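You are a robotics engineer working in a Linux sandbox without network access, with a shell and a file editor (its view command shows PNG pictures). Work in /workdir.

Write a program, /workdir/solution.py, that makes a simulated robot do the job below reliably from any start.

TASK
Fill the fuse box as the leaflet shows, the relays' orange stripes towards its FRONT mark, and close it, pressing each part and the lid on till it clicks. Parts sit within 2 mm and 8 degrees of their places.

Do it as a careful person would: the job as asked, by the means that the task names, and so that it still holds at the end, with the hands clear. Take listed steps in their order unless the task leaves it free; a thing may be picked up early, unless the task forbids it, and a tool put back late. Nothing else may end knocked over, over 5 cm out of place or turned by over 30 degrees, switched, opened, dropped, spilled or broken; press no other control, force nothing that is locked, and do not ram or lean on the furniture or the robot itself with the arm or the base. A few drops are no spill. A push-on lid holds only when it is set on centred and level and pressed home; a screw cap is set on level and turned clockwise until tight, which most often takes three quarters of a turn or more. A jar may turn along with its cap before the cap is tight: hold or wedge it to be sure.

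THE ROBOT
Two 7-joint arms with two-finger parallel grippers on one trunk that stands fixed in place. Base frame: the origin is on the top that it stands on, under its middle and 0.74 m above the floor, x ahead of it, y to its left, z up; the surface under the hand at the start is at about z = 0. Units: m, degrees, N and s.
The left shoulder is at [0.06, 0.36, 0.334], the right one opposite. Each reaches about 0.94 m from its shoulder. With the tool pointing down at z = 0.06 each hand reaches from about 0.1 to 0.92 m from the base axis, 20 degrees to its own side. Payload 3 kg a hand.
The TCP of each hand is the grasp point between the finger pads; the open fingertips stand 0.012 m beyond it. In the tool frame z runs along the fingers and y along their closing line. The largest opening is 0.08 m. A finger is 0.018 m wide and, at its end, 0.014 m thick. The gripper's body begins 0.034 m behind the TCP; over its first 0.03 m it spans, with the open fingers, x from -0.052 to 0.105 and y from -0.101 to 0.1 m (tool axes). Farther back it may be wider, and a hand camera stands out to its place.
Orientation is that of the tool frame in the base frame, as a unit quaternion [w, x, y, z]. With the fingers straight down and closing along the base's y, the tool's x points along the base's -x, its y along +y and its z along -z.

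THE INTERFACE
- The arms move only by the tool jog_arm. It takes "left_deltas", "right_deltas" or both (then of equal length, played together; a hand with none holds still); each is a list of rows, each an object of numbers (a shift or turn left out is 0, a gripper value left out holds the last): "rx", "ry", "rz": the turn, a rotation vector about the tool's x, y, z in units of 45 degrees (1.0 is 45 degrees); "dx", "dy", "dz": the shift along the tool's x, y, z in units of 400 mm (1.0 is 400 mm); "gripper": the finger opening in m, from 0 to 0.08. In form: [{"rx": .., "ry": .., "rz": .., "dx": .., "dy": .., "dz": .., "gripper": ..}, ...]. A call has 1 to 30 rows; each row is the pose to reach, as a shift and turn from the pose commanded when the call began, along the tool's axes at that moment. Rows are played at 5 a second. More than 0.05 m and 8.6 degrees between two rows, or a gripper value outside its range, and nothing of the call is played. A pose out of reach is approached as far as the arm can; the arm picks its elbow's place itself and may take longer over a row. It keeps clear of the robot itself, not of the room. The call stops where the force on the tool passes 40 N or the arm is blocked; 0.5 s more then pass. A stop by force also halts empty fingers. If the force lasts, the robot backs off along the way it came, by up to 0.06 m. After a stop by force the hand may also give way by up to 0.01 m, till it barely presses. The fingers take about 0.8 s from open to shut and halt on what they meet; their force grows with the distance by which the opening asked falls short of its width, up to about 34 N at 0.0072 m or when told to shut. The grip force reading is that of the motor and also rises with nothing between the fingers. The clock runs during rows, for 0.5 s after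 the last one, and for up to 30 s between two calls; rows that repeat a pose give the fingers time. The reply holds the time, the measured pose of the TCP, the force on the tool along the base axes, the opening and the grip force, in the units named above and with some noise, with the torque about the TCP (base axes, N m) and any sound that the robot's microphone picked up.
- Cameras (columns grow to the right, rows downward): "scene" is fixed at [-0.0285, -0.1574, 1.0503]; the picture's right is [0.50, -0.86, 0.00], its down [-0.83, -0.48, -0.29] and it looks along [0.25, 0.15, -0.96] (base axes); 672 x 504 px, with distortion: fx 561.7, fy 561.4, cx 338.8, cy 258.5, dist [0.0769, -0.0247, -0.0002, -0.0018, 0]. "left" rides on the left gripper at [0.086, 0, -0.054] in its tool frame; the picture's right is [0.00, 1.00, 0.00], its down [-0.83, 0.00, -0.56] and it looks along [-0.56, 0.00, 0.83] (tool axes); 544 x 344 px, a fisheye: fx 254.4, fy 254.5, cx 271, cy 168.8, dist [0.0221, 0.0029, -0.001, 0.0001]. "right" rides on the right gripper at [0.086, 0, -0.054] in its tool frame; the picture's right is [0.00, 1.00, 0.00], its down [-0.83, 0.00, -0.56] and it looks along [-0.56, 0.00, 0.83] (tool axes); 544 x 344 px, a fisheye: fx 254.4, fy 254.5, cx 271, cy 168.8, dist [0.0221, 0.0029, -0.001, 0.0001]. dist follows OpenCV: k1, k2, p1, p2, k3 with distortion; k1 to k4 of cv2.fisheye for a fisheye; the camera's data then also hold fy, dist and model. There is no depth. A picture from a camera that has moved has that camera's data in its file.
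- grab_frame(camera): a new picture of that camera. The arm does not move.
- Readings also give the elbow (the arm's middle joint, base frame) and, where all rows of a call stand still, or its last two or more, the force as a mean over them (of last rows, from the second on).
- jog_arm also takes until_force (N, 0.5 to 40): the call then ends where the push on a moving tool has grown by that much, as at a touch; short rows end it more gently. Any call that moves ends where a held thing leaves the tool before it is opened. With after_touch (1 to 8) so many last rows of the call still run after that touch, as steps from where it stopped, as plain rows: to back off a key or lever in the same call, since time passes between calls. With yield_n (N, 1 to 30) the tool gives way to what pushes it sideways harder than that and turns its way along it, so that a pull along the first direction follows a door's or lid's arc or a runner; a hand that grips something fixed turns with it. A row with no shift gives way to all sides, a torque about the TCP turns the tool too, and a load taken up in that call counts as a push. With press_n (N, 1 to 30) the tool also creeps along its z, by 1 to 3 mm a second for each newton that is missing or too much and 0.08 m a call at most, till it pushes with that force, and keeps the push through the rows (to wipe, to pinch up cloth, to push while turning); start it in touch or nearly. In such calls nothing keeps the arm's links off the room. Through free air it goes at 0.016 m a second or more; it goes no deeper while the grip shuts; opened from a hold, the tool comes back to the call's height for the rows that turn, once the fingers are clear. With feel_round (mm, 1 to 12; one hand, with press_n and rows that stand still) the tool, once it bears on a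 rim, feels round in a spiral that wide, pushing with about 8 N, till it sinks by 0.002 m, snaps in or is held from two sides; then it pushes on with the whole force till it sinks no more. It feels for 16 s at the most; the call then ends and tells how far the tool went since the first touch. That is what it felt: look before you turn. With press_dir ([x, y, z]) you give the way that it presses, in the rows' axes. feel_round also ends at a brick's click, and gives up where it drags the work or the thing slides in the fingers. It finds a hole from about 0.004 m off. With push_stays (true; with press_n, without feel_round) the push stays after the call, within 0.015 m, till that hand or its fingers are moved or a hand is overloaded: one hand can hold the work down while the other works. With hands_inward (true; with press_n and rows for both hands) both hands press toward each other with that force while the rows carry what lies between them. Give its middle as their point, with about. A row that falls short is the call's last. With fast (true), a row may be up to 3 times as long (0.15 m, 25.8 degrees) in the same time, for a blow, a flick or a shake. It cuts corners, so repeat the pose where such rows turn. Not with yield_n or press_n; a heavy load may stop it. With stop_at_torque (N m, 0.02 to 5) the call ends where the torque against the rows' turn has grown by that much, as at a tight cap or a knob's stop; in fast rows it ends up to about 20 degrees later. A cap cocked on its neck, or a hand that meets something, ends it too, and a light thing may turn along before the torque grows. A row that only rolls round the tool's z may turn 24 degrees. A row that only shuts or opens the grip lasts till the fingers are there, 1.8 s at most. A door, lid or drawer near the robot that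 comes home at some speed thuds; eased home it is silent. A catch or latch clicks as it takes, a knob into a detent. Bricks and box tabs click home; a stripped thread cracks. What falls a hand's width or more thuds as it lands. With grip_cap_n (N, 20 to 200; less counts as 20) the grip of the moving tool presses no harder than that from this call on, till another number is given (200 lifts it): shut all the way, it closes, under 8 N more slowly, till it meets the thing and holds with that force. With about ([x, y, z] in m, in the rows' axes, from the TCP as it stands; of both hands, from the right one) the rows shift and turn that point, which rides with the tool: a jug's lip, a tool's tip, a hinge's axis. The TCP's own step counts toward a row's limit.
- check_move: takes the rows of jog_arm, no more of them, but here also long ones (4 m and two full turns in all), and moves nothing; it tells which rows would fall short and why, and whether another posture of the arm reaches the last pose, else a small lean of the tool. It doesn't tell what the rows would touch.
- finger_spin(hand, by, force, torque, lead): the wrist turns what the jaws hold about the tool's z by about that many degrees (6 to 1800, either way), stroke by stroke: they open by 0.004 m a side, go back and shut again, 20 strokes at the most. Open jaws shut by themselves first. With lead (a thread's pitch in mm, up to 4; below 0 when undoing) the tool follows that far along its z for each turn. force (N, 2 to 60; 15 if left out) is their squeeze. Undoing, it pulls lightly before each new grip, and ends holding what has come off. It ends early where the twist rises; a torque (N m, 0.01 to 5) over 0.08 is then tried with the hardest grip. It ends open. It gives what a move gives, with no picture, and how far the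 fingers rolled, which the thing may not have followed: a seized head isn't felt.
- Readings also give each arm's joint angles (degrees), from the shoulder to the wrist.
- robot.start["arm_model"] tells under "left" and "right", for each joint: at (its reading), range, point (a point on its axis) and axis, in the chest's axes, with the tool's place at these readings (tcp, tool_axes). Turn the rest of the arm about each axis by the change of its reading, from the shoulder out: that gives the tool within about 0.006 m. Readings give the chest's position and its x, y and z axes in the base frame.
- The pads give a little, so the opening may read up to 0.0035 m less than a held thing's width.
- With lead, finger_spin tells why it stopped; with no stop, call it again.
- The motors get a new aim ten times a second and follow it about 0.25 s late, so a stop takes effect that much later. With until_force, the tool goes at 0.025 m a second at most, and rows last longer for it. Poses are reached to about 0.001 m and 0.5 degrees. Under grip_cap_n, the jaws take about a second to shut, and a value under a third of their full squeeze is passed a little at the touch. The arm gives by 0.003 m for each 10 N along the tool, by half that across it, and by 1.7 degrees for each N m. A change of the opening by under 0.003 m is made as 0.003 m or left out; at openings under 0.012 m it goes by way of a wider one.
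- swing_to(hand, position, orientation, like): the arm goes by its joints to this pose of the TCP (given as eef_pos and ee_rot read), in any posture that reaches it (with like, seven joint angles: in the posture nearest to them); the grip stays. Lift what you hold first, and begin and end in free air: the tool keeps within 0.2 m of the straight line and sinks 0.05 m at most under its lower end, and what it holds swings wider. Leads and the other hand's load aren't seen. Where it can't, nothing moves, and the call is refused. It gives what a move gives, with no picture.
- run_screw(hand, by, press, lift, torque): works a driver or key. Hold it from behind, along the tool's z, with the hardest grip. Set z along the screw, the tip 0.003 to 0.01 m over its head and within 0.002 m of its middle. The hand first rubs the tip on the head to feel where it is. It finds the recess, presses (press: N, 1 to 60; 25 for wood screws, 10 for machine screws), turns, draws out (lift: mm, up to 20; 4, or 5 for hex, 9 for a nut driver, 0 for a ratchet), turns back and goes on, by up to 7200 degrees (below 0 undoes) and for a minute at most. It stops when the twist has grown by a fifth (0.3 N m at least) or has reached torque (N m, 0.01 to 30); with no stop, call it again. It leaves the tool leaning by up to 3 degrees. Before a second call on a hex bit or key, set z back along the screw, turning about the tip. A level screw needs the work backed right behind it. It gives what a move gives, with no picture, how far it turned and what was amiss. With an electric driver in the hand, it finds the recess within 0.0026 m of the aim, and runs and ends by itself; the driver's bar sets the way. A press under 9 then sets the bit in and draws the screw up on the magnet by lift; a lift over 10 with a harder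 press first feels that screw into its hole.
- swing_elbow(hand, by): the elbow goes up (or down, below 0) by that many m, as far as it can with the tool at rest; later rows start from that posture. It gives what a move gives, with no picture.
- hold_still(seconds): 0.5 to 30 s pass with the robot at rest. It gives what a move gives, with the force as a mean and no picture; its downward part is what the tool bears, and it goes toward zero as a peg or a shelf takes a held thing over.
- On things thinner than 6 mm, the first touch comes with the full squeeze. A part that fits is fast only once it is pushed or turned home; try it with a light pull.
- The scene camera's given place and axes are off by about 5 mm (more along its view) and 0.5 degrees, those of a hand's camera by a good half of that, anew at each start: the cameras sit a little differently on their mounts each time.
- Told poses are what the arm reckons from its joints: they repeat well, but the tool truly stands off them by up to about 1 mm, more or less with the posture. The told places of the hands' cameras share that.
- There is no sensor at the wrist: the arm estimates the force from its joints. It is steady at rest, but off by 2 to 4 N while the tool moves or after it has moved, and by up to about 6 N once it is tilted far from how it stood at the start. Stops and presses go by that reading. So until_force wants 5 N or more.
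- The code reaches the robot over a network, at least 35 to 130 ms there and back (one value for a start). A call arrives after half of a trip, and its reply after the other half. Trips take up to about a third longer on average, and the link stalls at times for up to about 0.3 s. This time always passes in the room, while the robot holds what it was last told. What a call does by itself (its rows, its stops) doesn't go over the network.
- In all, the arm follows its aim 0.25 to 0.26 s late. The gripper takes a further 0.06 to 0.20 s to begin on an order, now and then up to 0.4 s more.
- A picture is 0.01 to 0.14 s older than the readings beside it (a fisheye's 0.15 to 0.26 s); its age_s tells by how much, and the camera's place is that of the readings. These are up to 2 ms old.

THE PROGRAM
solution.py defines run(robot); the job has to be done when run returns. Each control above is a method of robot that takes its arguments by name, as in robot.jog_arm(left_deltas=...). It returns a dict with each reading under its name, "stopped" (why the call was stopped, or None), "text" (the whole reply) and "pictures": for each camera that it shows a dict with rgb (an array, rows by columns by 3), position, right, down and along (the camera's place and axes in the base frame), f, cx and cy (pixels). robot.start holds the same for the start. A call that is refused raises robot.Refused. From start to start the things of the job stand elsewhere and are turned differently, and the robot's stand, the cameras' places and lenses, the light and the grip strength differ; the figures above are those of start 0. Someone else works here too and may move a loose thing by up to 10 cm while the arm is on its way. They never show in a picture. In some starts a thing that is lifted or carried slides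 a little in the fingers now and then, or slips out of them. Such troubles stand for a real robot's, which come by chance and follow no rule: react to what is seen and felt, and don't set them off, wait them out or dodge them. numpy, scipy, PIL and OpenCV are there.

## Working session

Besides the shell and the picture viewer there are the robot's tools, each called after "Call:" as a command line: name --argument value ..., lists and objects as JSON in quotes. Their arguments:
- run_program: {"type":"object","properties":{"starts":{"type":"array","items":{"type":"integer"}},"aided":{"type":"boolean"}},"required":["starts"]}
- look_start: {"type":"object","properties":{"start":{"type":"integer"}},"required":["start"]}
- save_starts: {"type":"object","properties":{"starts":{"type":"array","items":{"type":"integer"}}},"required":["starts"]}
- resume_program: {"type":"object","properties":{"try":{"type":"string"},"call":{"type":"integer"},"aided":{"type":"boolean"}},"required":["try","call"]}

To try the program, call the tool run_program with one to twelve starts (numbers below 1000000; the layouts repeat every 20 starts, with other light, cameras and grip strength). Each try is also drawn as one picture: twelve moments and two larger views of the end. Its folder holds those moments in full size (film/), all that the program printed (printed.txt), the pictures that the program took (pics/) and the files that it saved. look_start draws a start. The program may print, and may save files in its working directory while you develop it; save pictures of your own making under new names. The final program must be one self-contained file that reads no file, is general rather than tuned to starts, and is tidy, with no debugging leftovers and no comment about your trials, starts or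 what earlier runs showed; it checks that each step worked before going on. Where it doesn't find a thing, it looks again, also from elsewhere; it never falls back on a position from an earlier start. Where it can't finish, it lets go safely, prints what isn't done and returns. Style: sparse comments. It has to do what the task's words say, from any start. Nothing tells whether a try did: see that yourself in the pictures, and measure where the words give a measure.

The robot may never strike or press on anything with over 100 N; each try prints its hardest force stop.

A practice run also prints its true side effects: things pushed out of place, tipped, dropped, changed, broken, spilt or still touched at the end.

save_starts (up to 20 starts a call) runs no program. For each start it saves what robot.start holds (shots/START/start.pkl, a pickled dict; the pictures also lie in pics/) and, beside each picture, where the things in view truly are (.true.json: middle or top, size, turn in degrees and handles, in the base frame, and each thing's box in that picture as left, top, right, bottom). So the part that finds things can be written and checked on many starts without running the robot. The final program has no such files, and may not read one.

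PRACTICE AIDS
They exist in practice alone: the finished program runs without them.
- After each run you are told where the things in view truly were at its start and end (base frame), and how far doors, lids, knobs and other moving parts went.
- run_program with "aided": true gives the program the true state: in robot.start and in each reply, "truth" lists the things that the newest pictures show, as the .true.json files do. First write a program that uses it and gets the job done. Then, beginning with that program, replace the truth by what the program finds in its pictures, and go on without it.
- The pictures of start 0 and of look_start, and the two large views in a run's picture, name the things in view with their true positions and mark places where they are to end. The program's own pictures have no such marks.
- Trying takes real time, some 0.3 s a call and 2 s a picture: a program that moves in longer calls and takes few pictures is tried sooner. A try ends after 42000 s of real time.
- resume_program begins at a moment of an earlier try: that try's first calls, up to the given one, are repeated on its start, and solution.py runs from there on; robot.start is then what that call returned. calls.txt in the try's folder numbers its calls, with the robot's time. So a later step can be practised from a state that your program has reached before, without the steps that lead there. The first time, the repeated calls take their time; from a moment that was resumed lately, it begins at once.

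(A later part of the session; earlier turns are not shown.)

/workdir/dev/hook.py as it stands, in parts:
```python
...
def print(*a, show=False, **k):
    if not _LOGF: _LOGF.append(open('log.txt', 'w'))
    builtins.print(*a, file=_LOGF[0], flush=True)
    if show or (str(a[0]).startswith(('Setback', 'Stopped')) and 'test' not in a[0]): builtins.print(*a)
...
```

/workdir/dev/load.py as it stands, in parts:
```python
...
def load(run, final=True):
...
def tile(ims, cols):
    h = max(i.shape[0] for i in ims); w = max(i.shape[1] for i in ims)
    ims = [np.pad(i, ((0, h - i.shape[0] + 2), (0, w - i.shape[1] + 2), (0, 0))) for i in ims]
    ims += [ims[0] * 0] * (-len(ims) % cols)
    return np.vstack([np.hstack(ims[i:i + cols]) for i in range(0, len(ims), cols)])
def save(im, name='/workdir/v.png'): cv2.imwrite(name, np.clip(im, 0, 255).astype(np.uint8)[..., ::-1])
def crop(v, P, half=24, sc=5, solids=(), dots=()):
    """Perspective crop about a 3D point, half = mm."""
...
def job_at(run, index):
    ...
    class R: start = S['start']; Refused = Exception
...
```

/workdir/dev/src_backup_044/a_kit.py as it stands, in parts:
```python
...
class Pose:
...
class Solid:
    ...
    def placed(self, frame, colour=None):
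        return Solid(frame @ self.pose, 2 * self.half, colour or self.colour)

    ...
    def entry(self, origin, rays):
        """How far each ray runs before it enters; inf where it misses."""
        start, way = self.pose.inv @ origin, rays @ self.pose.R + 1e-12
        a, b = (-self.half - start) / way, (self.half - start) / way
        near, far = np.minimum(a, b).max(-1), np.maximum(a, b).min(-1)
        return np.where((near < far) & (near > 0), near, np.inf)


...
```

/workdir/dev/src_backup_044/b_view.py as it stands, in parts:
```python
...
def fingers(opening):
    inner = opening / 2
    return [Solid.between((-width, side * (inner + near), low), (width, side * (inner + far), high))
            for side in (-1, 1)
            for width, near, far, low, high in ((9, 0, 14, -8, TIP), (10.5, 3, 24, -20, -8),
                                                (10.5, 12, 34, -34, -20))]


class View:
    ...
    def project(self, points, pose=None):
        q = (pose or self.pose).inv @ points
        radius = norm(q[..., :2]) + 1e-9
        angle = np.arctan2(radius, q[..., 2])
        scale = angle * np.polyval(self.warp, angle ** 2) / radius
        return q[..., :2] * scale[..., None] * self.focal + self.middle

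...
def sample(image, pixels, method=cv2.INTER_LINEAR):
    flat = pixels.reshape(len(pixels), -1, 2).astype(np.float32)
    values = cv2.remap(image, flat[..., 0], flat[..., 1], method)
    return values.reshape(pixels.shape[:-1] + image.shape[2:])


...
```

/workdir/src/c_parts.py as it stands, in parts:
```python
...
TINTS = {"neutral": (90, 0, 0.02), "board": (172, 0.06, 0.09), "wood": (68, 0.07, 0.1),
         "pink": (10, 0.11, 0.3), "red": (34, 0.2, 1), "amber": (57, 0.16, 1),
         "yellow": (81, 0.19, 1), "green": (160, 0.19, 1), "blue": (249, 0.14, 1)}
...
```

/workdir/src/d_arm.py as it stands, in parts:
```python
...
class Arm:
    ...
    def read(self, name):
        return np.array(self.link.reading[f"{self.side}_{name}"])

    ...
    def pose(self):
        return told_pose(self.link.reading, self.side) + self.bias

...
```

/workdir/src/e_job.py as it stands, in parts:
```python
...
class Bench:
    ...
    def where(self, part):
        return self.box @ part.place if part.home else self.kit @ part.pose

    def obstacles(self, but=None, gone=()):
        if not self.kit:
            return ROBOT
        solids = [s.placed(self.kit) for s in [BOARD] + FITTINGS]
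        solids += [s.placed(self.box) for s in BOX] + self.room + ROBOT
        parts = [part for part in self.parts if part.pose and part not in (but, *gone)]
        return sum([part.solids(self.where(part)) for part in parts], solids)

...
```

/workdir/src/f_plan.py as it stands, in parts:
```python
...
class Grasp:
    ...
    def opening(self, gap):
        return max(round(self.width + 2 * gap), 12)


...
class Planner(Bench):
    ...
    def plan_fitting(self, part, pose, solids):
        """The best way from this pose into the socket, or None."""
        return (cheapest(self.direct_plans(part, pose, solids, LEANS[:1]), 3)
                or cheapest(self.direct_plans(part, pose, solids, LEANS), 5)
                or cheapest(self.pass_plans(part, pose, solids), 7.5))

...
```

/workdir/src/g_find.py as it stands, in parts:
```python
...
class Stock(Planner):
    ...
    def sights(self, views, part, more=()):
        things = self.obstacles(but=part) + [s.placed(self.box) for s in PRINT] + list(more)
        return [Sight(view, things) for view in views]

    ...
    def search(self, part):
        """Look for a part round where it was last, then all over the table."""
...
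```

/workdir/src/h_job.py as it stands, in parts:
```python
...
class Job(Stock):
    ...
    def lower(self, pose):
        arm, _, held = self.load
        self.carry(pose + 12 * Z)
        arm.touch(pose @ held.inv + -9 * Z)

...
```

```bash
cd /workdir && sed -n '664,800p' runs/045_start438/log.txt | cut -c1-175 | grep -v "swi0" | awk 'NR<52 || NR>66'
```

```text
CHECK 34 advance orange blade fuse call 563
PLAN orange blade fuse pass left 2.3
  564 976s r jog2 p[268.4 157.9  88.1] r[  0.4   0.  179.8] F[1 3 1] w0.0 J[  47   26   20  125  -17   31 -100]  
  566 979s r jog14 p[498.1  30.8 195.4] r[ -4.4   2.  114.5] F[2 2 0] w0.0 J[ 37  17   6 118  -8  47 -67]  
  568 984s r jog2 p[ 622.2 -359.6  429. ] r[-0.3 -0.1  0. ] F[0 2 0] w0.0 J[  7   0  -6 104   0  76   0]  
  570 990s l jog25 p[ 398.7 -251.3   88.5] r[ -0.4   0.2 -59.1] F[-2 -2  0] w12.9 J[ 46  46  18  90 -17  47  12]  
  571 991s l jog2 p[ 398.9 -251.1   84.8] r[ -0.4   0.2 -59.1] F[-2 -2  1] w12.9 J[ 46  46  18  90 -18  47  12]  
  572 view 82
  573 993s l jog6 p[ 370.5 -204.2   84. ] r[  0.    0.2 -59.1] F[-2 -2  0] w12.9 J[ 44  38  19 105 -18  40  13]  
  574 995s l jog5 p[ 370.3 -204.2   51.5] r[  0.    0.2 -59.1] F[-2 -2  1] w12.9 J[ 44  42  18 104 -19  38  14]  
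  575 view 83
first 0.52
measure orange blade fuse flat q0.61 rough [ 0.9 -0.2 -0. ] [-0.  0.  1.] fine [ 0.7  0.2 -0. ] [-0.   0.  -1.1]
  576 997s l jog4 p[ 371.4 -204.3   35.9] r[  0.    0.2 -60.1] F[-2 -3  0] w12.9 J[ 45  44  17 103 -20  36  13]  
  577 1000s l jog11 p[ 370.9 -203.8   19.3] r[  0.    0.2 -60.1] F[-1 -2  1] w12.9 J[ 45  46  16 102 -20  35  14]  
  578 1001s l jog2 p[ 371.  -204.3   19.6] r[  0.    0.2 -60.1] F[-1 -2  0] w4.0 J[ 45  46  16 102 -20  35  14]  
held [ 7.26 -0.   20.14] [  0.  179.8   0. ]
  579 1004s l jog9 p[ 371.3 -203.7   31.5] r[  0.    0.2 -60.1] F[-1 -2 -1] w4.0 J[ 45  44  17 103 -20  36  14]  
CHECK 35 hand_over call 579
  580 1006s l jog6 p[ 371.2 -204.5   96. ] r[  0.    0.2 -60.1] F[-4 -3 -1] w4.0 J[ 43  37  19 105 -17  42  12]  
  582 1011s l jog25 p[455.2 119.2 355.6] r[-86.   31.5  31.6] F[-5 -3 -1] w4.0 J[ -7 -10  12 149  95  88  -9]  
  584 1016s r jog19 p[ 450.1 -137.8  359. ] r[ 85.8  31.4 -31.4] F[-1  0  2] w12.9 J[  5 -12  -2 150  92  88  -9]  
  585 1018s l jog7 p[455.8  18.7 355.2] r[-86.   31.5  31.6] F[-5 -2  1] w4.0 J[  1  -6  20 145 108  78 -10]  
  586 1020s r jog7 p[491.6 -59.4 323.2] r[ 85.8  31.7 -31.3] F[-1  0  1] w12.9 J[ 10   2   3 141 101  82 -13]  
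  587 view 84
  588 1022s r jog6 p[450.  -41.3 358.7] r[ 85.7  31.7 -31.4] F[ 0 -1  2] w12.9 J[ 13  -8   6 147 104  79  -9]  
  589 view 85
measure orange blade fuse  q0.64 rough [1.1 2.8 0. ] [ 0.9  0.5 16.1] fine [-0.1  2.4  0. ] [ 3.   1.  13.2]
  590 1024s r jog4 p[454.9 -23.2 357.1] r[ 83.4  42.9 -21.2] F[-2  0  2] w12.9 J[ 12   2   5 137  95  90  -8]  
  591 1027s r jog11 p[452.   -8.1 358. ] r[ 83.5  42.9 -21.3] F[-1 -1  1] w13.2 J[ 13   2   6 137  96  88  -8]  
  592 1028s r jog2 p[452.2  -8.  358.4] r[ 83.7  42.7 -21.3] F[ 1 -3  2] w4.0 J[ 13   2   6 137  97  88  -8]  
held [ 0.98 -0.    9.12] [  -0.38   -0.   -180.  ]
  593 1030s l jog2 p[454.9  19.4 354.4] r[-86.1  31.6  31.6] F[-7  0  0] w11.6 J[  1  -6  20 145 108  78 -10]  
  594 1031s l jog3 p[455.2  34.  355.8] r[-86.1  31.6  31.6] F[-6 -2  2] w11.9 J[  0  -7  19 146 106  80 -10]  
  595 1033s l jog8 p[455.2 144.  355.2] r[-86.1  31.6  31.6] F[-6 -5  2] w11.9 J[ -8 -10   9 150  92  91  -9]  
  597 1035s l jog9 p[483.5 182.  347. ] r[-56.3  26.6  15.5] F[-6 -3  1] w11.9 J[-10  -7  10 133  59  86  -6]  
  599 1038s l jog2 p[622.4 360.1 429.6] r[ 0.3  0.  -0.1] F[-1 -4 -1] w11.9 J[-11   0  11 104   0  76   0]  
CHECK 36 regrip call 599
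  601 1045s r jog21 p[505.9 247.6 101.2] r[ -0.3  -0.5 -30. ] F[0 2 0] w4.0 J[60 54 -8 71  7 56 80]  
  602 1046s r jog2 p[505.4 248.3 103.6] r[  0.1   0.2 -30.1] F[2 3 0] w4.0 J[59 53 -8 71  8 56 80]  
  603 1048s r jog7 p[505.9 248.6  51.8] r[  0.1   0.2 -30.1] F[0 1 1] w4.0 J[59 59 -7 69  8 52 80]  
  604 1051s r jog15 p[505.8 249.1  40.5] r[  0.1   0.2 -30.1] F[0 2 2] w4.0 J[59 60 -7 68  8 52 80] stopped in row 12 (right hand): the force on the tool changed by as much as
regrip touch 1.2
  605 1052s r jog4 p[505.7 248.9  40.4] r[  0.1   0.2 -30.1] F[0 2 0] w12.9 J[59 60 -7 68  8 52 80]  
  606 1054s r jog3 p[504.3 249.4  37.4] r[ -0.1  -0.1 -30.1] F[0 2 1] w12.9 J[59 60 -7 68  8 52 80]  
  607 1055s r jog2 p[504.3 249.5  37.4] r[ -0.1  -0.1 -30.1] F[0 2 1] w0.0 J[59 60 -7 68  8 52 80]  
  608 1056s r jog2 p[504.3 249.5  37.4] r[ -0.1  -0.1 -30.1] F[0 2 1] w12.9 J[59 60 -7 68  8 52 80]  
Setback: the fingers did not close on the orange blade fuse.
  609 1058s r jog5 p[504.3 249.4  67.2] r[ -0.1  -0.1 -30.1] F[1 1 0] w12.9 J[59 57 -8 70  8 54 80]  
  610 1059s r jog2 p[504.4 249.5  88. ] r[ -0.1  -0.1 -30.1] F[1 2 1] w12.9 J[59 55 -8 71  7 55 81]  
  612 1062s r jog12 p[325.1  89.2 178.7] r[-0.2 -0.2 -0.2] F[1 3 2] w79.5 J[ 62   9  -3 133   0  39  60]  
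find orange blade fuse 4 [2006] (array([196.16, 139.68,  14.5 ]), array([-0.51, -0.86,  0.  ]), array([-0.86,  0.51, -0.  ]))
CHECK 38 advance orange blade fuse call 629
PLAN orange blade fuse aside right 6.3
  631 1107s l jog14 p[547.  289.6 230.6] r[   1.8    2.7 -114.7] F[-3 -4 -1] w79.9 J[ -16   -1   24  136   -3   45 -104]  
  633 1111s l jog2 p[622.4 359.9 429.5] r[-0.1 -0.1 -0.1] F[-3 -2 -2] w79.9 J[-19   0  19 104   0  76   0]  
  635 1117s r jog25 p[476.7 253.   86.8] r[ -0.1   0.3 -30.7] F[0 2 0] w27.4 J[ 48  52  10  76 -10  53  91]  
  636 1118s r jog2 p[478.3 255.1  88.5] r[  0.   -0.2 -31.3] F[1 2 2] w27.4 J[ 49  53  10  75 -10  53  92]  
  637 1119s r jog2 p[478.1 254.1  84.1] r[  0.   -0.2 -31.3] F[1 2 0] w27.4 J[ 49  53  10  75 -10  52  92]  
  638 view 91
  639 1121s r jog2 p[499.8 241.1  84.5] r[  0.1  -0.1 -31.3] F[0 2 0] w27.4 J[ 47  53   9  75 -10  53  90]  
  640 1122s r jog4 p[499.5 241.4  57.4] r[  0.   -0.2 -31.3] F[1 3 1] w27.4 J[ 47  56   9  74 -10  51  90]  
  641 view 92
first 0.71
measure orange blade fuse flat q0.85 rough [-0.1  0.8 -0. ] [-0.  -0.   0.2] fine [-0.6  0.6 -0. ] [ 0.  -0.   0.1]
  642 1125s r jog4 p[499.5 242.5  41.3] r[  0.1  -0.1 -31.3] F[0 2 0] w27.4 J[ 48  58   9  72 -10  50  90]  
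  643 1128s r jog11 p[499.4 241.4  25.6] r[  0.1  -0.1 -31.3] F[0 2 1] w27.4 J[ 48  60   8  72 -10  49  90]  
  644 1129s r jog2 p[499.3 241.4  26.2] r[  0.1  -0.1 -31.3] F[2 1 1] w11.6 J[ 48  60   8  72 -10  49  90] stopped in row 2 (right hand): the force on the tool passed its limi
  645 1130s r jog2 p[499.3 241.4  26.1] r[  0.1  -0.1 -31.3] F[2 2 0] w27.4 J[ 48  60   8  72 -10  49  90]  
Setback: the fingers did not close on the orange blade fuse.
  646 1132s r jog5 p[499.2 241.4  55.9] r[  0.   -0.1 -31.3] F[0 1 1] w27.4 J[ 48  56   9  74 -10  51  90]  
  647 1133s r jog2 p[499.6 241.8  88.4] r[  0.   -0.2 -31.3] F[2 2 1] w27.4 J[48 53  9 74 -9 53 90]  
  649 1136s r jog12 p[324.8  90.2 179.1] r[-0.1  0.  -0.2] F[1 4 1] w79.9 J[ 40   9  20 132  -5  39  63]  
  650 view 93
box 18 [ 0.09 -0.02 -0.41] [ 0.71 -0.12 -0.41]
board [(259, array([ 0.1 ,  0.1 , -0.03])), (259, array([ 0.08,  0.1 , -0.03]))]
CHECK 39 search orange blade fuse call 650
  652 1142s r jog17 p[503.9 235.4 119.8] r[-0.1  0.1 90. ] F[2 2 2] w79.9 J[ 36  52  25  75 -24  58 -25]  
  653 view 94
  656 1147s r jog11 p[545.9  23.3 230.9] r[-3.6  0.2 59.1] F[1 2 0] w79.9 J[ 28  19  11 109  -9  54 -15]  
  658 1149s r jog2 p[ 622.6 -358.3  428.5] r[-0.5  0.   0.5] F[0 2 2] w79.9 J[  7   0  -7 104   0  76   0]  
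  660 1153s l jog17 p[503.7 235.4 119.7] r[  0.1  -0.1 -90. ] F[-1  0  1] w79.9 J[-12  10  26 145 -10  26 -67]  
  661 view 95
  663 1158s l jog17 p[503.9 235.7 119.3] r[ 0.1 -0.1  0. ] F[-1 -1  0] w79.9 J[  0   9  15 145  -5  26  20]  
  664 view 96
  666 1165s l jog30 p[504.6 235.1 119.5] r[   0.2   -0.2 -180. ] F[ 0 -2 -1] w79.9 J[ -26   12   40  145  -16   27 -153]  
  667 view 97
measure orange blade fuse  q0.87 rough [3.1 5.  0.4] [-1.3 -0.1 -3.4] fine [ 3.4  4.8 -0.2] [-1.8  0.6 -1.9]
CHECK 40 advance orange blade fuse call 667
PLAN orange blade fuse aside right 6.8
  669 1176s l jog14 p[546.5 280.6 230.8] r[   2.2    4.5 -113.9] F[-1 -2 -1] w79.9 J[ -25   -1   35  135   -5   47 -100]  
  671 1180s l jog2 p[622.4 360.3 429.4] r[0.1 0.1 0. ] F[-3 -2 -1] w79.9 J[-28   0  28 104   0  76   0]  
  673 1186s r jog24 p[538.5 220.5  90.9] r[ -5.  -14.7 -32. ] F[3 2 2] w26.7 J[ 50  54   5  72 -23  56  99]  
  674 1186s r jog2 p[540.9 222.   95.8] r[ -4.2 -14.5 -33. ] F[1 2 1] w26.7 J[ 50  54   5  72 -23  56  99]  
  675 view 98
  676 1189s r jog6 p[496.6 251.1  81.9] r[ -4.2 -14.6 -32.8] F[2 3 1] w26.7 J[ 54  55   5  71 -23  56 103]  
  677 1190s r jog4 p[502.2 247.5  57.6] r[ -4.2 -14.5 -33. ] F[2 2 2] w26.7 J[ 54  58   4  70 -23  54 103]  
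  678 view 99
first 0.83
measure orange blade fuse flat q0.90 rough [-0.3  0.5  0. ] [-0.  -0.   0.2] fine [-0.7  0.7  0. ] [-0.   0.  -0.9]
  679 1192s r jog3 p[505.  245.8  41.8] r[ -4.3 -14.5 -33.9] F[0 2 2] w26.7 J[ 54  60   4  69 -23  54 104]  
  680 1195s r jog11 p[508.3 244.   27.4] r[ -4.3 -14.5 -33.9] F[0 2 2] w26.7 J[ 54  62   4  68 -23  53 104]  
  681 1196s r jog2 p[508.3 244.   27.4] r[ -4.3 -14.5 -33.9] F[0 2 2] w17.5 J[ 54  62   4  68 -23  53 104]  
held [ 3.3 -9.5 13.3] [ -15.57 -119.35 -119.35]
  682 1198s r jog9 p[509.8 246.7  37.3] r[ -3.6 -14.6 -34. ] F[ 2  3 10] w5.6 J[ 54  61   4  68 -23  53 104] stopped in row 3 (right hand): the force on the tool changed by as
  683 1198s r jog28 p[509.5 246.6  38.6] r[ -3.5 -14.6 -33.9] F[0 2 4] w4.0 J[ 54  60   4  69 -23  52 104] stopped in row 2 (right hand): the force on the tool passed its limi
twist 11.8 [0.4 2.4 3.7]
  684 1200s r jog3 p[510.9 249.2  35.5] r[ -3.5 -14.6 -33.9] F[0 1 2] w27.1 J[ 54  61   4  67 -23  53 104]  
  685 1201s r jog5 p[507.9 243.9  26.5] r[ -4.5 -14.8 -33.8] F[2 3 2] w27.1 J[ 54  62   3  68 -23  53 104]  
  686 1203s r jog2 p[508.4 243.8  26.9] r[ -4.7 -14.5 -33.7] F[0 2 2] w11.6 J[ 54  62   4  68 -23  53 104]  
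  687 1204s r jog2 p[508.4 243.7  26.8] r[ -4.7 -14.5 -33.7] F[0 2 1] w27.4 J[ 54  62   4  68 -23  53 104]  
Setback: the fingers did not close on the orange blade fuse.
  688 1206s r jog5 p[501.6 247.9  55.3] r[ -4.7 -14.5 -33.7] F[2 2 0] w27.4 J[ 54  58   4  70 -23  55 104]  
  689 1207s r jog2 p[501.9 247.9  89.8] r[ -4.7 -14.5 -33.7] F[2 2 2] w27.4 J[ 54  55   4  71 -22  57 103]  
  691 1210s r jog12 p[324.8  89.3 178. ] r[ 0.2 -0.1 -0.1] F[1 2 1] w79.9 J[ 37   9  22 133  -6  38  64]  
```

```bash
cd /workdir && cat > dev/x.py <<'EOF'
exec(open('/workdir/dev/load.py').read())
L, vs = load('045_start438')
ims=[]
for st, ids in ((38,(91,92)), (40,(98,99)), (42,(105,106)), (46,None), (54,None)):
    j = job_at('045_start438', st)
    part = j.parts[13]
    solids = j.obstacles(but=part)
    plan = j.plan_fitting(part, part.pose, solids) or j.plan(part, solids, solids)
    print(st, part.pose.p, part.pose.R[:,2], plan.action, plan.arm.side, round(plan.cost,1), plan.gap, plan.grasp.width, round(plan.grasp.cost,2), 'tool in part', plan.grasp.tool.p, plan.grasp.tool.R[:,2])
    c = L['states'][st]['call']
    near = [v for v in vs if v.entry['call'] > c][:2]
    P = j.where(part)
    hand = [s.placed(P @ plan.grasp.tool) for s in fingers(plan.grasp.opening(plan.gap))[::3]]
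    ims += [crop(v, P @ part.kind.body.pose.p, 40, 3, part.solids(P) + (hand if i else [])) for i, v in enumerate(near)]
save(tile(ims, 4))
EOF
python dev/x.py; grep -A14 "^PLAN orange blade fuse aside" runs/045_start438/log.txt | grep -B1 "jog2 " | grep -o "F\[.*w[0-9.]*" | tail -5;  grep -B2 "did not close" runs/045_start438/log.txt | cut -c1-140 | grep -v "^--\|Setb" | awk 'NR%2==1'
```

```text
38 [196.16 139.68  14.5 ] [-0.51 -0.86  0.  ] aside right 6.3 4 19.0 1.22 tool in part [  7.2 -11.2  -9.5] [0. 1. 0.]
40 [198.87 145.03  14.5 ] [-0.54 -0.84 -0.  ] aside right 6.8 4 19.0 1.43 tool in part [  0.   -13.09  -9.5 ] [-0.26  0.97  0.  ]
42 [203.24 143.58  14.5 ] [-0.4  -0.92 -0.  ] aside right 6.0 4 19.0 1.08 tool in part [  3.2 -11.2  -9.5] [0. 1. 0.]
46 [205.76 147.91  14.5 ] [-0.43 -0.9  -0.  ] aside right 6.5 4 19.0 1.33 tool in part [  9.6 -11.2  -9.5] [0. 1. 0.]
54 [210.  155.7  14.5] [-0.42 -0.91 -0.  ] aside right 6.7 4 19.0 1.43 tool in part [  0.   -13.09  -9.5 ] [-0.26  0.97  0.  ]
F[-2 -1  0] w79.9
F[-1  1  1] w26.7
F[ 1  2 -2] w26.7
F[0 1 1] w26.7
F[1 2 2] w26.7
  607 1055s r jog2 p[504.3 249.5  37.4] r[ -0.1  -0.1 -30.1] F[0 2 1] w0.0 J[59 60 -7 68  8 52 80]  
  644 1129s r jog2 p[499.3 241.4  26.2] r[  0.1  -0.1 -31.3] F[2 1 1] w11.6 J[ 48  60   8  72 -10  49  90] stopped in row 2 (right hand): th
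  686 1203s r jog2 p[508.4 243.8  26.9] r[ -4.7 -14.5 -33.7] F[0 2 2] w11.6 J[ 54  62   4  68 -23  53 104]  
  725 1276s r jog2 p[509.3 243.4  26.6] r[  0.    0.2 -25.1] F[0 2 5] w11.6 J[ 46  62  10  68 -12  51  84]  
  763 1347s r jog2 p[507.8 246.9  26.5] r[ -0.1   0.2 -25.4] F[1 1 3] w11.6 J[ 46  62  11  67 -12  52  84]  
  802 1418s r jog2 p[505.8 251.3  26.4] r[ -0.2  -0.2 -25.5] F[0 4 5] w11.6 J[ 47  63  10  66 -12  52  85]  
  841 1489s r jog2 p[506.3 253.5  26.5] r[ -0.2  -0.1 -26.3] F[1 1 2] w11.6 J[ 47  63  11  66 -13  53  86]  
  874 1554s l jog2 p[508.3 254.1  27.1] r[  0.1   0.2 -24.8] F[-4  0  3] w11.6 J[  4  24   7 142 -12  14  -2]  
  911 1624s l jog2 p[509.4 256.9  27.2] r[  0.2  -0.1 -25.4] F[-3 -1  2] w11.6 J[ 16  24  -2 143   3  13 -15]  
  953 1704s r jog2 p[507.4 260.3  26.1] r[  0.1  -0.1 -23.9] F[0 2 2] w11.6 J[ 46  65  12  63 -14  54  84]  
Stopped: the orange blade fuse could not be fitted (the fingers did not close on the orange blade fuse). Not fitted: orange blade fuse, yell
```

View /workdir/v.png

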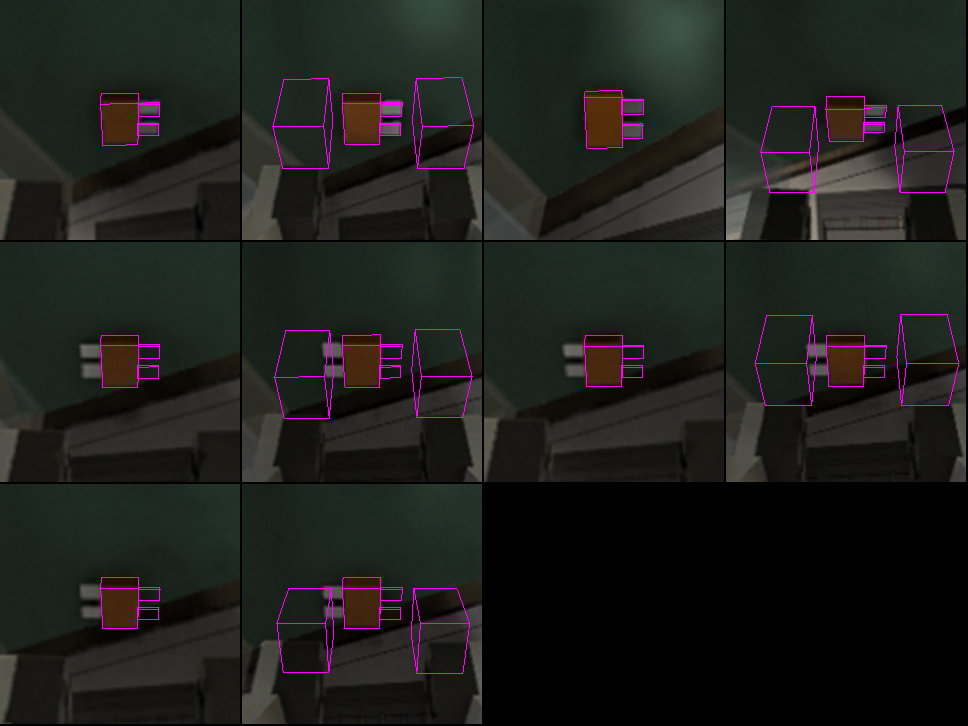

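```bash
cd /workdir && python - <<'EOF'
import glob,re,collections
import numpy as np
for f in sorted(glob.glob('runs/03[2-9]*/log.txt')+glob.glob('runs/04*/log.txt')):
    L=open(f).read().split('\n')
    if not any(l.startswith('CHECK 0 survey') for l in L): continue
    out=[];last='';plan=''
    n=0
    for l in L:
        if l.startswith('CHECK'): last=l.split()[2]
        if l.startswith('PLAN'): plan=' '.join(l.split()[1:3]); n+=1
        if 'REFUSED a part slipped' in l or re.search('(SETBACK|Setback:) the .* slipped',l): out.append(last+':'+plan)
    J4=[(int(m.group(1)),l[2:60]) for l in L if (m:=re.search(r'J\[\s*-?\d+\s+-?\d+\s+-?\d+\s+(-?\d+)',l))]
    print(f[5:17], 'L%d'%(int(f[14:17])%20), 'plans',n,'minJ4',min(J4)[0], 'slips',out)
c=collections.Counter()
for f in sorted(glob.glob('runs/03[2-9]*/log.txt')+glob.glob('runs/04*/log.txt')):
    L=open(f).read().split('\n')
    for i,l in enumerate(L):
        if l.startswith('PLAN'): plan=l.split()[2]
        if l.startswith('regrip touch'):
            nxt=[x for x in L[i+1:i+14] if x.startswith(('SETB','Setb','CHECK'))]
            c[plan, nxt[0].split()[0][:4].lower() if nxt else '']+=1
print(c)
EOF
```

```text
032_start329 L9 plans 20 minJ4 68 slips []
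032_start336 L16 plans 28 minJ4 53 slips []
032_start338 L18 plans 44 minJ4 43 slips ['insert:blue cartridge']
033_start327 L7 plans 21 minJ4 60 slips []
033_start358 L18 plans 30 minJ4 35 slips []
033_start370 L10 plans 6 minJ4 38 slips []
034_start321 L1 plans 26 minJ4 71 slips []
034_start331 L11 plans 21 minJ4 59 slips []
034_start332 L12 plans 26 minJ4 58 slips []
034_start390 L10 plans 21 minJ4 38 slips []
039_start339 L19 plans 26 minJ4 43 slips []
039_start344 L4 plans 20 minJ4 37 slips []
039_start346 L6 plans 20 minJ4 59 slips []
039_start353 L13 plans 22 minJ4 72 slips []
042_start359 L19 plans 26 minJ4 35 slips ['insert:grey cube']
042_start368 L8 plans 22 minJ4 72 slips []
042_start380 L0 plans 22 minJ4 72 slips []
042_start382 L2 plans 29 minJ4 48 slips ['insert:blue micro', 'insert:red cartridge']
043_start367 L7 plans 35 minJ4 59 slips []
043_start374 L14 plans 35 minJ4 38 slips ['hand_over:black cube']
043_start385 L5 plans 35 minJ4 71 slips []
043_start402 L2 plans 49 minJ4 70 slips ['insert:black cube', 'regrip:black cube', 'regrip:black cube', 'regrip:pink cartridge']
045_start422 L2 plans 3 minJ4 85 slips ['insert:black cube', 'regrip:black cube']
045_start430 L10 plans 21 minJ4 37 slips ['insert:yellow cartridge']
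045_start436 L16 plans 27 minJ4 6 slips []
045_start438 L18 plans 26 minJ4 37 slips ['insert:blue micro']
Counter({('blade', 'chec'): 38, ('cartridge', 'chec'): 20, ('micro', 'chec'): 4, ('cube', 'chec'): 4, ('micro', ''): 1, ('cube', 'setb'): 1, ('blade', 'setb'): 1})
```

```bash
cd /workdir && cat > dev/x.py <<'EOF'
exec(open('/workdir/dev/load.py').read())
L, vs = load('045_start422')
j = job_at('045_start422', 9)
print(np.degrees(j.arms[0].chain.limits))
part = j.parts[0]
ss = j.sights(vs[56:60]+vs[40:43], part)
pose = Pose([434.82,358.01,13.31], Rotation.from_matrix([[0.99,0.01,-0.17],[-0.17,0.01,-0.99],[-0.01,1,0.01]]).as_matrix())
for s in ss:
    for n in np.r_[np.eye(3), -np.eye(3)]:
        c = part.kind.body.pose.p + n*part.kind.body.half
        if (pose.inv @ s.view.pose.p - c) @ n > 30:
            px = s.view.project((pose @ c)[None,None])
            rgb = sample(cv2.GaussianBlur(s.view.rgb,(0,0),1.5), px)[0,0]+4
            ch = (0.707*(rgb[0]-rgb[1]) + 0.408j*(rgb[0]+rgb[1]-2*rgb[2]))/rgb.sum()
            print(s.view.index, (pose.R@n).round(), rgb.round(), 'hue %.0f sat %.2f'%(np.degrees(np.angle(ch)), abs(ch)), max((round(float(sample(m, px)[0,0]),2),k) for k,m in s.colours.items() if k in TINTS), 'black %.2f'%sample(s.colours['black'],px)[0,0])
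    g = s.view.rgb[100:200,200:340].reshape(-1,3); print('   wood', np.percentile(g.max(1),(8,15,50)).round())
EOF
python dev/x.py
```

```text
[[-164.  -99. -164.    6. -164.  -33. -209.]
 [ 164.   99.  164.  174.  164.  179.  119.]]
56 [0. 0. 1.] [26. 26. 28.] hue -116 sat 0.02 (0.91, 'neutral') black 0.91
56 [ 0.  1. -0.] [34. 28. 17.] hue 68 sat 0.16 (0.3, 'amber') black -1.00
   wood [ 27.  56. 106.]
57 [0. 0. 1.] [33. 34. 34.] hue -117 sat 0.01 (0.95, 'neutral') black 0.95
57 [-1.  0.  0.] [49. 43. 35.] hue 64 sat 0.08 (0.98, 'wood') black -0.98
   wood [ 32.  64. 106.]
58 [0. 0. 1.] [38. 37. 38.] hue -60 sat 0.00 (0.98, 'neutral') black 0.98
58 [-0. -1.  0.] [39. 34. 27.] hue 68 sat 0.09 (0.98, 'wood') black -0.98
   wood [ 33.  49. 138.]
59 [ 1. -0. -0.] [23. 20. 14.] hue 67 sat 0.11 (0.94, 'wood') black -1.00
59 [0. 0. 1.] [56. 56. 57.] hue -81 sat 0.00 (0.98, 'neutral') black 0.61
   wood [ 45.  61. 122.]
40 [0. 0. 1.] [42. 42. 42.] hue 147 sat 0.00 (0.98, 'neutral') black 0.98
40 [-0. -1.  0.] [47. 41. 33.] hue 67 sat 0.08 (0.97, 'wood') black -0.97
40 [-1.  0.  0.] [49. 44. 37.] hue 66 sat 0.07 (0.96, 'wood') black -0.96
   wood [50. 51. 62.]
41 [0. 0. 1.] [39. 40. 40.] hue -127 sat 0.00 (0.98, 'neutral') black 0.98
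41 [-0. -1.  0.] [45. 40. 32.] hue 69 sat 0.08 (0.97, 'wood') black -0.97
   wood [47. 52. 67.]
42 [0. 0. 1.] [53. 53. 54.] hue -94 sat 0.00 (0.98, 'neutral') black 0.89
42 [-0. -1.  0.] [50. 44. 34.] hue 68 sat 0.09 (0.99, 'wood') black -0.99
   wood [48. 49. 59.]
```

```bash
cd /workdir && python - <<'EOF'
import glob,re
for f in ['039_start344','042_start359','045_start430','045_start438','033_start358','032_start336']:
    L=open('runs/%s/log.txt'%f).read().split('\n'); ctx=''; seen=set()
    for l in L:
        if l.startswith(('CHECK','PLAN')): ctx=l
        m=re.search(r'J\[\s*-?\d+\s+-?\d+\s+-?\d+\s+(-?\d+)',l)
        if m and int(m.group(1))<50 and (ctx,m.group(1)) not in seen:
            seen.add((ctx,m.group(1))); print(f[-3:], ctx[:38], '|', re.sub(r'F\[.*?\] ','',l[2:130]).split('s ',1)[1][:100])
EOF
```

```text
344 PLAN yellow cartridge fuse fit left 1. | l jog15 p[ 480.8 -323.7   88.3] r[  0.1   0.1 -90.2] w20.0 J[ 53  73  14  38 -14  70 -28]  
344 PLAN yellow cartridge fuse fit left 1. | l jog2 p[ 480.9 -323.6   84. ] r[  0.1   0.1 -90.2] w20.0 J[ 53  74  14  37 -14  70 -28]  
344 PLAN blue cartridge fuse fit left 1.0 | l jog14 p[ 430.8 -344.7   86.1] r[  0.3   0.1 -90. ] w20.0 J[ 55  69  15  45 -16  67 -23]  
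344 PLAN blue cartridge fuse fit left 1.0 | l jog2 p[ 431.8 -345.5   88.1] r[ -0.3  -0.4 -90.5] w20.0 J[ 55  69  15  46 -16  66 -24]  
359 PLAN red blade fuse drag left 1.5 | l jog6 p[ 247.  -409.6   82.3] r[ -28.7   -4.  -163. ] w0.0 J[ 64  69  17  48   5  66 -97]  
359 PLAN red blade fuse drag left 1.5 | l jog5 p[ 236.2 -412.5   51.2] r[ -28.5   -3.8 -163. ] w0.0 J[ 66  73  17  45   4  64 -97]  
359 PLAN red blade fuse drag left 1.5 | l jog4 p[ 225.1 -415.8   37.4] r[ -28.5   -4.  -162.5] w0.0 J[ 67  75  17  44   4  63 -96]  
359 PLAN red blade fuse drag left 1.5 | l jog13 p[ 225.3 -415.9   19.6] r[ -28.5   -4.  -162.5] w0.0 J[ 67  78  17  41   4  63 -96]  
359 PLAN red blade fuse drag left 1.5 | l jog11 p[ 235.  -416.4   19.4] r[ -28.5   -3.8 -162.5] w0.0 J[ 67  81  16  35   4  66 -96] stopped 
359 PLAN red blade fuse drag left 1.5 | l jog2 p[ 235.  -416.5   39.5] r[ -28.5   -4.  -162.5] w0.0 J[ 66  77  17  40   4  65 -96]  
359 PLAN red blade fuse drag left 1.5 | l jog6 p[ 235.2 -416.2   91. ] r[ -28.6   -4.  -162.5] w0.0 J[ 65  70  17  46   4  66 -95]  
359 CHECK 4 search blue blade fuse call 14 | l jog5 p[ 290.2 -397.4  119.7] r[ -0.1   0.3 120.3] w80.0 J[  55   69   39   49  -38   71 -154]  
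359 PLAN green cartridge fuse fit left 1.0 | l jog10 p[ 431.8 -346.6   88.1] r[  0.3   0.3 -89.8] w19.9 J[ 63  70  -2  43   2  68 -28]  
359 PLAN green cartridge fuse fit left 1.0 | l jog2 p[ 431.5 -346.9   84.3] r[  0.3   0.3 -89.8] w19.9 J[ 63  70  -2  42   2  68 -28]  
359 PLAN yellow cartridge fuse fit left 1. | l jog4 p[ 432.  -339.7   55.5] r[ -0.   -0.  -90.3] w19.9 J[ 60  70   3  47  -4  63 -27]  
359 PLAN yellow cartridge fuse fit left 1. | l jog11 p[ 431.7 -339.3   39.1] r[ -0.   -0.  -90.3] w19.9 J[ 60  72   3  46  -4  62 -27]  
359 PLAN blue cartridge fuse fit left 1.0 | l jog4 p[ 382.8 -361.2   55.4] r[ -0.1   0.1 -90.6] w19.9 J[ 63  69   5  49  -5  62 -23]  
359 PLAN blue cartridge fuse fit left 1.0 | l jog11 p[ 382.3 -361.    39.3] r[ -0.3   0.1 -90.6] w19.9 J[ 63  71   5  48  -6  61 -23]  
430 PLAN grey cube relay fit right 0.9 | r jog17 p[418.  360.3  98.2] r[ 0.3 -0.1 90.2] w35.9 J[ 65  72  -4  37   4  71 -28]  
430 PLAN black cube relay fit right 0.9 | r jog12 p[348.6 380.7  97.5] r[ 0.   0.4 89.8] w35.9 J[ 70  67  -3  47   3  67 -22]  
438 PLAN grey cube relay fit right 0.9 | r jog17 p[416.1 360.   97.1] r[ 0.   0.4 90.3] w36.0 J[ 65  72  -4  37   4  71 -28]  
438 PLAN black cube relay fit right 0.9 | r jog12 p[345.5 380.   96.7] r[-0.3  0.1 90.3] w36.0 J[ 70  66  -3  49   3  66 -22]  
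358 PLAN grey cube relay fit right 0.9 | r jog17 p[417.6 359.3  96.7] r[-0.1 -0.1 89.9] w36.0 J[ 55  73  22  38 -23  72 -20]  
358 PLAN black cube relay fit right 0.9 | r jog12 p[347.4 379.4  97.7] r[ 0.  -0.4 89.8] w36.0 J[ 61  66  16  49 -16  66 -16]  
358 CHECK 34 search orange blade fuse call | r jog17 p[480.8 325.1 119.4] r[ 0.1  0.3 89.8] w79.9 J[ 51  72  20  36 -20  74 -27]  
358 CHECK 37 search orange blade fuse call | r jog18 p[481.1 324.5 118.5] r[-0.1  0.1 89.8] w79.9 J[ 48  73  27  37 -27  74 -25]  
358 CHECK 40 search orange blade fuse call | r jog17 p[482.2 324.7 119.4] r[-0.1 -0.1 90. ] w79.9 J[ 52  71  18  37 -18  73 -27]  
358 CHECK 43 search orange blade fuse call | r jog18 p[481.1 324.8 118.3] r[-0.1 -0.1 89.8] w79.9 J[ 49  72  26  37 -26  74 -25]  
358 CHECK 46 search orange blade fuse call | r jog18 p[479.8 325.  119.7] r[-0.1  0.1 90. ] w79.9 J[ 48  73  30  37 -30  75 -24]  
358 CHECK 49 search orange blade fuse call | r jog18 p[481.9 324.9 118.4] r[ 0.   0.1 89.8] w79.9 J[ 48  74  29  35 -29  76 -25]  
```

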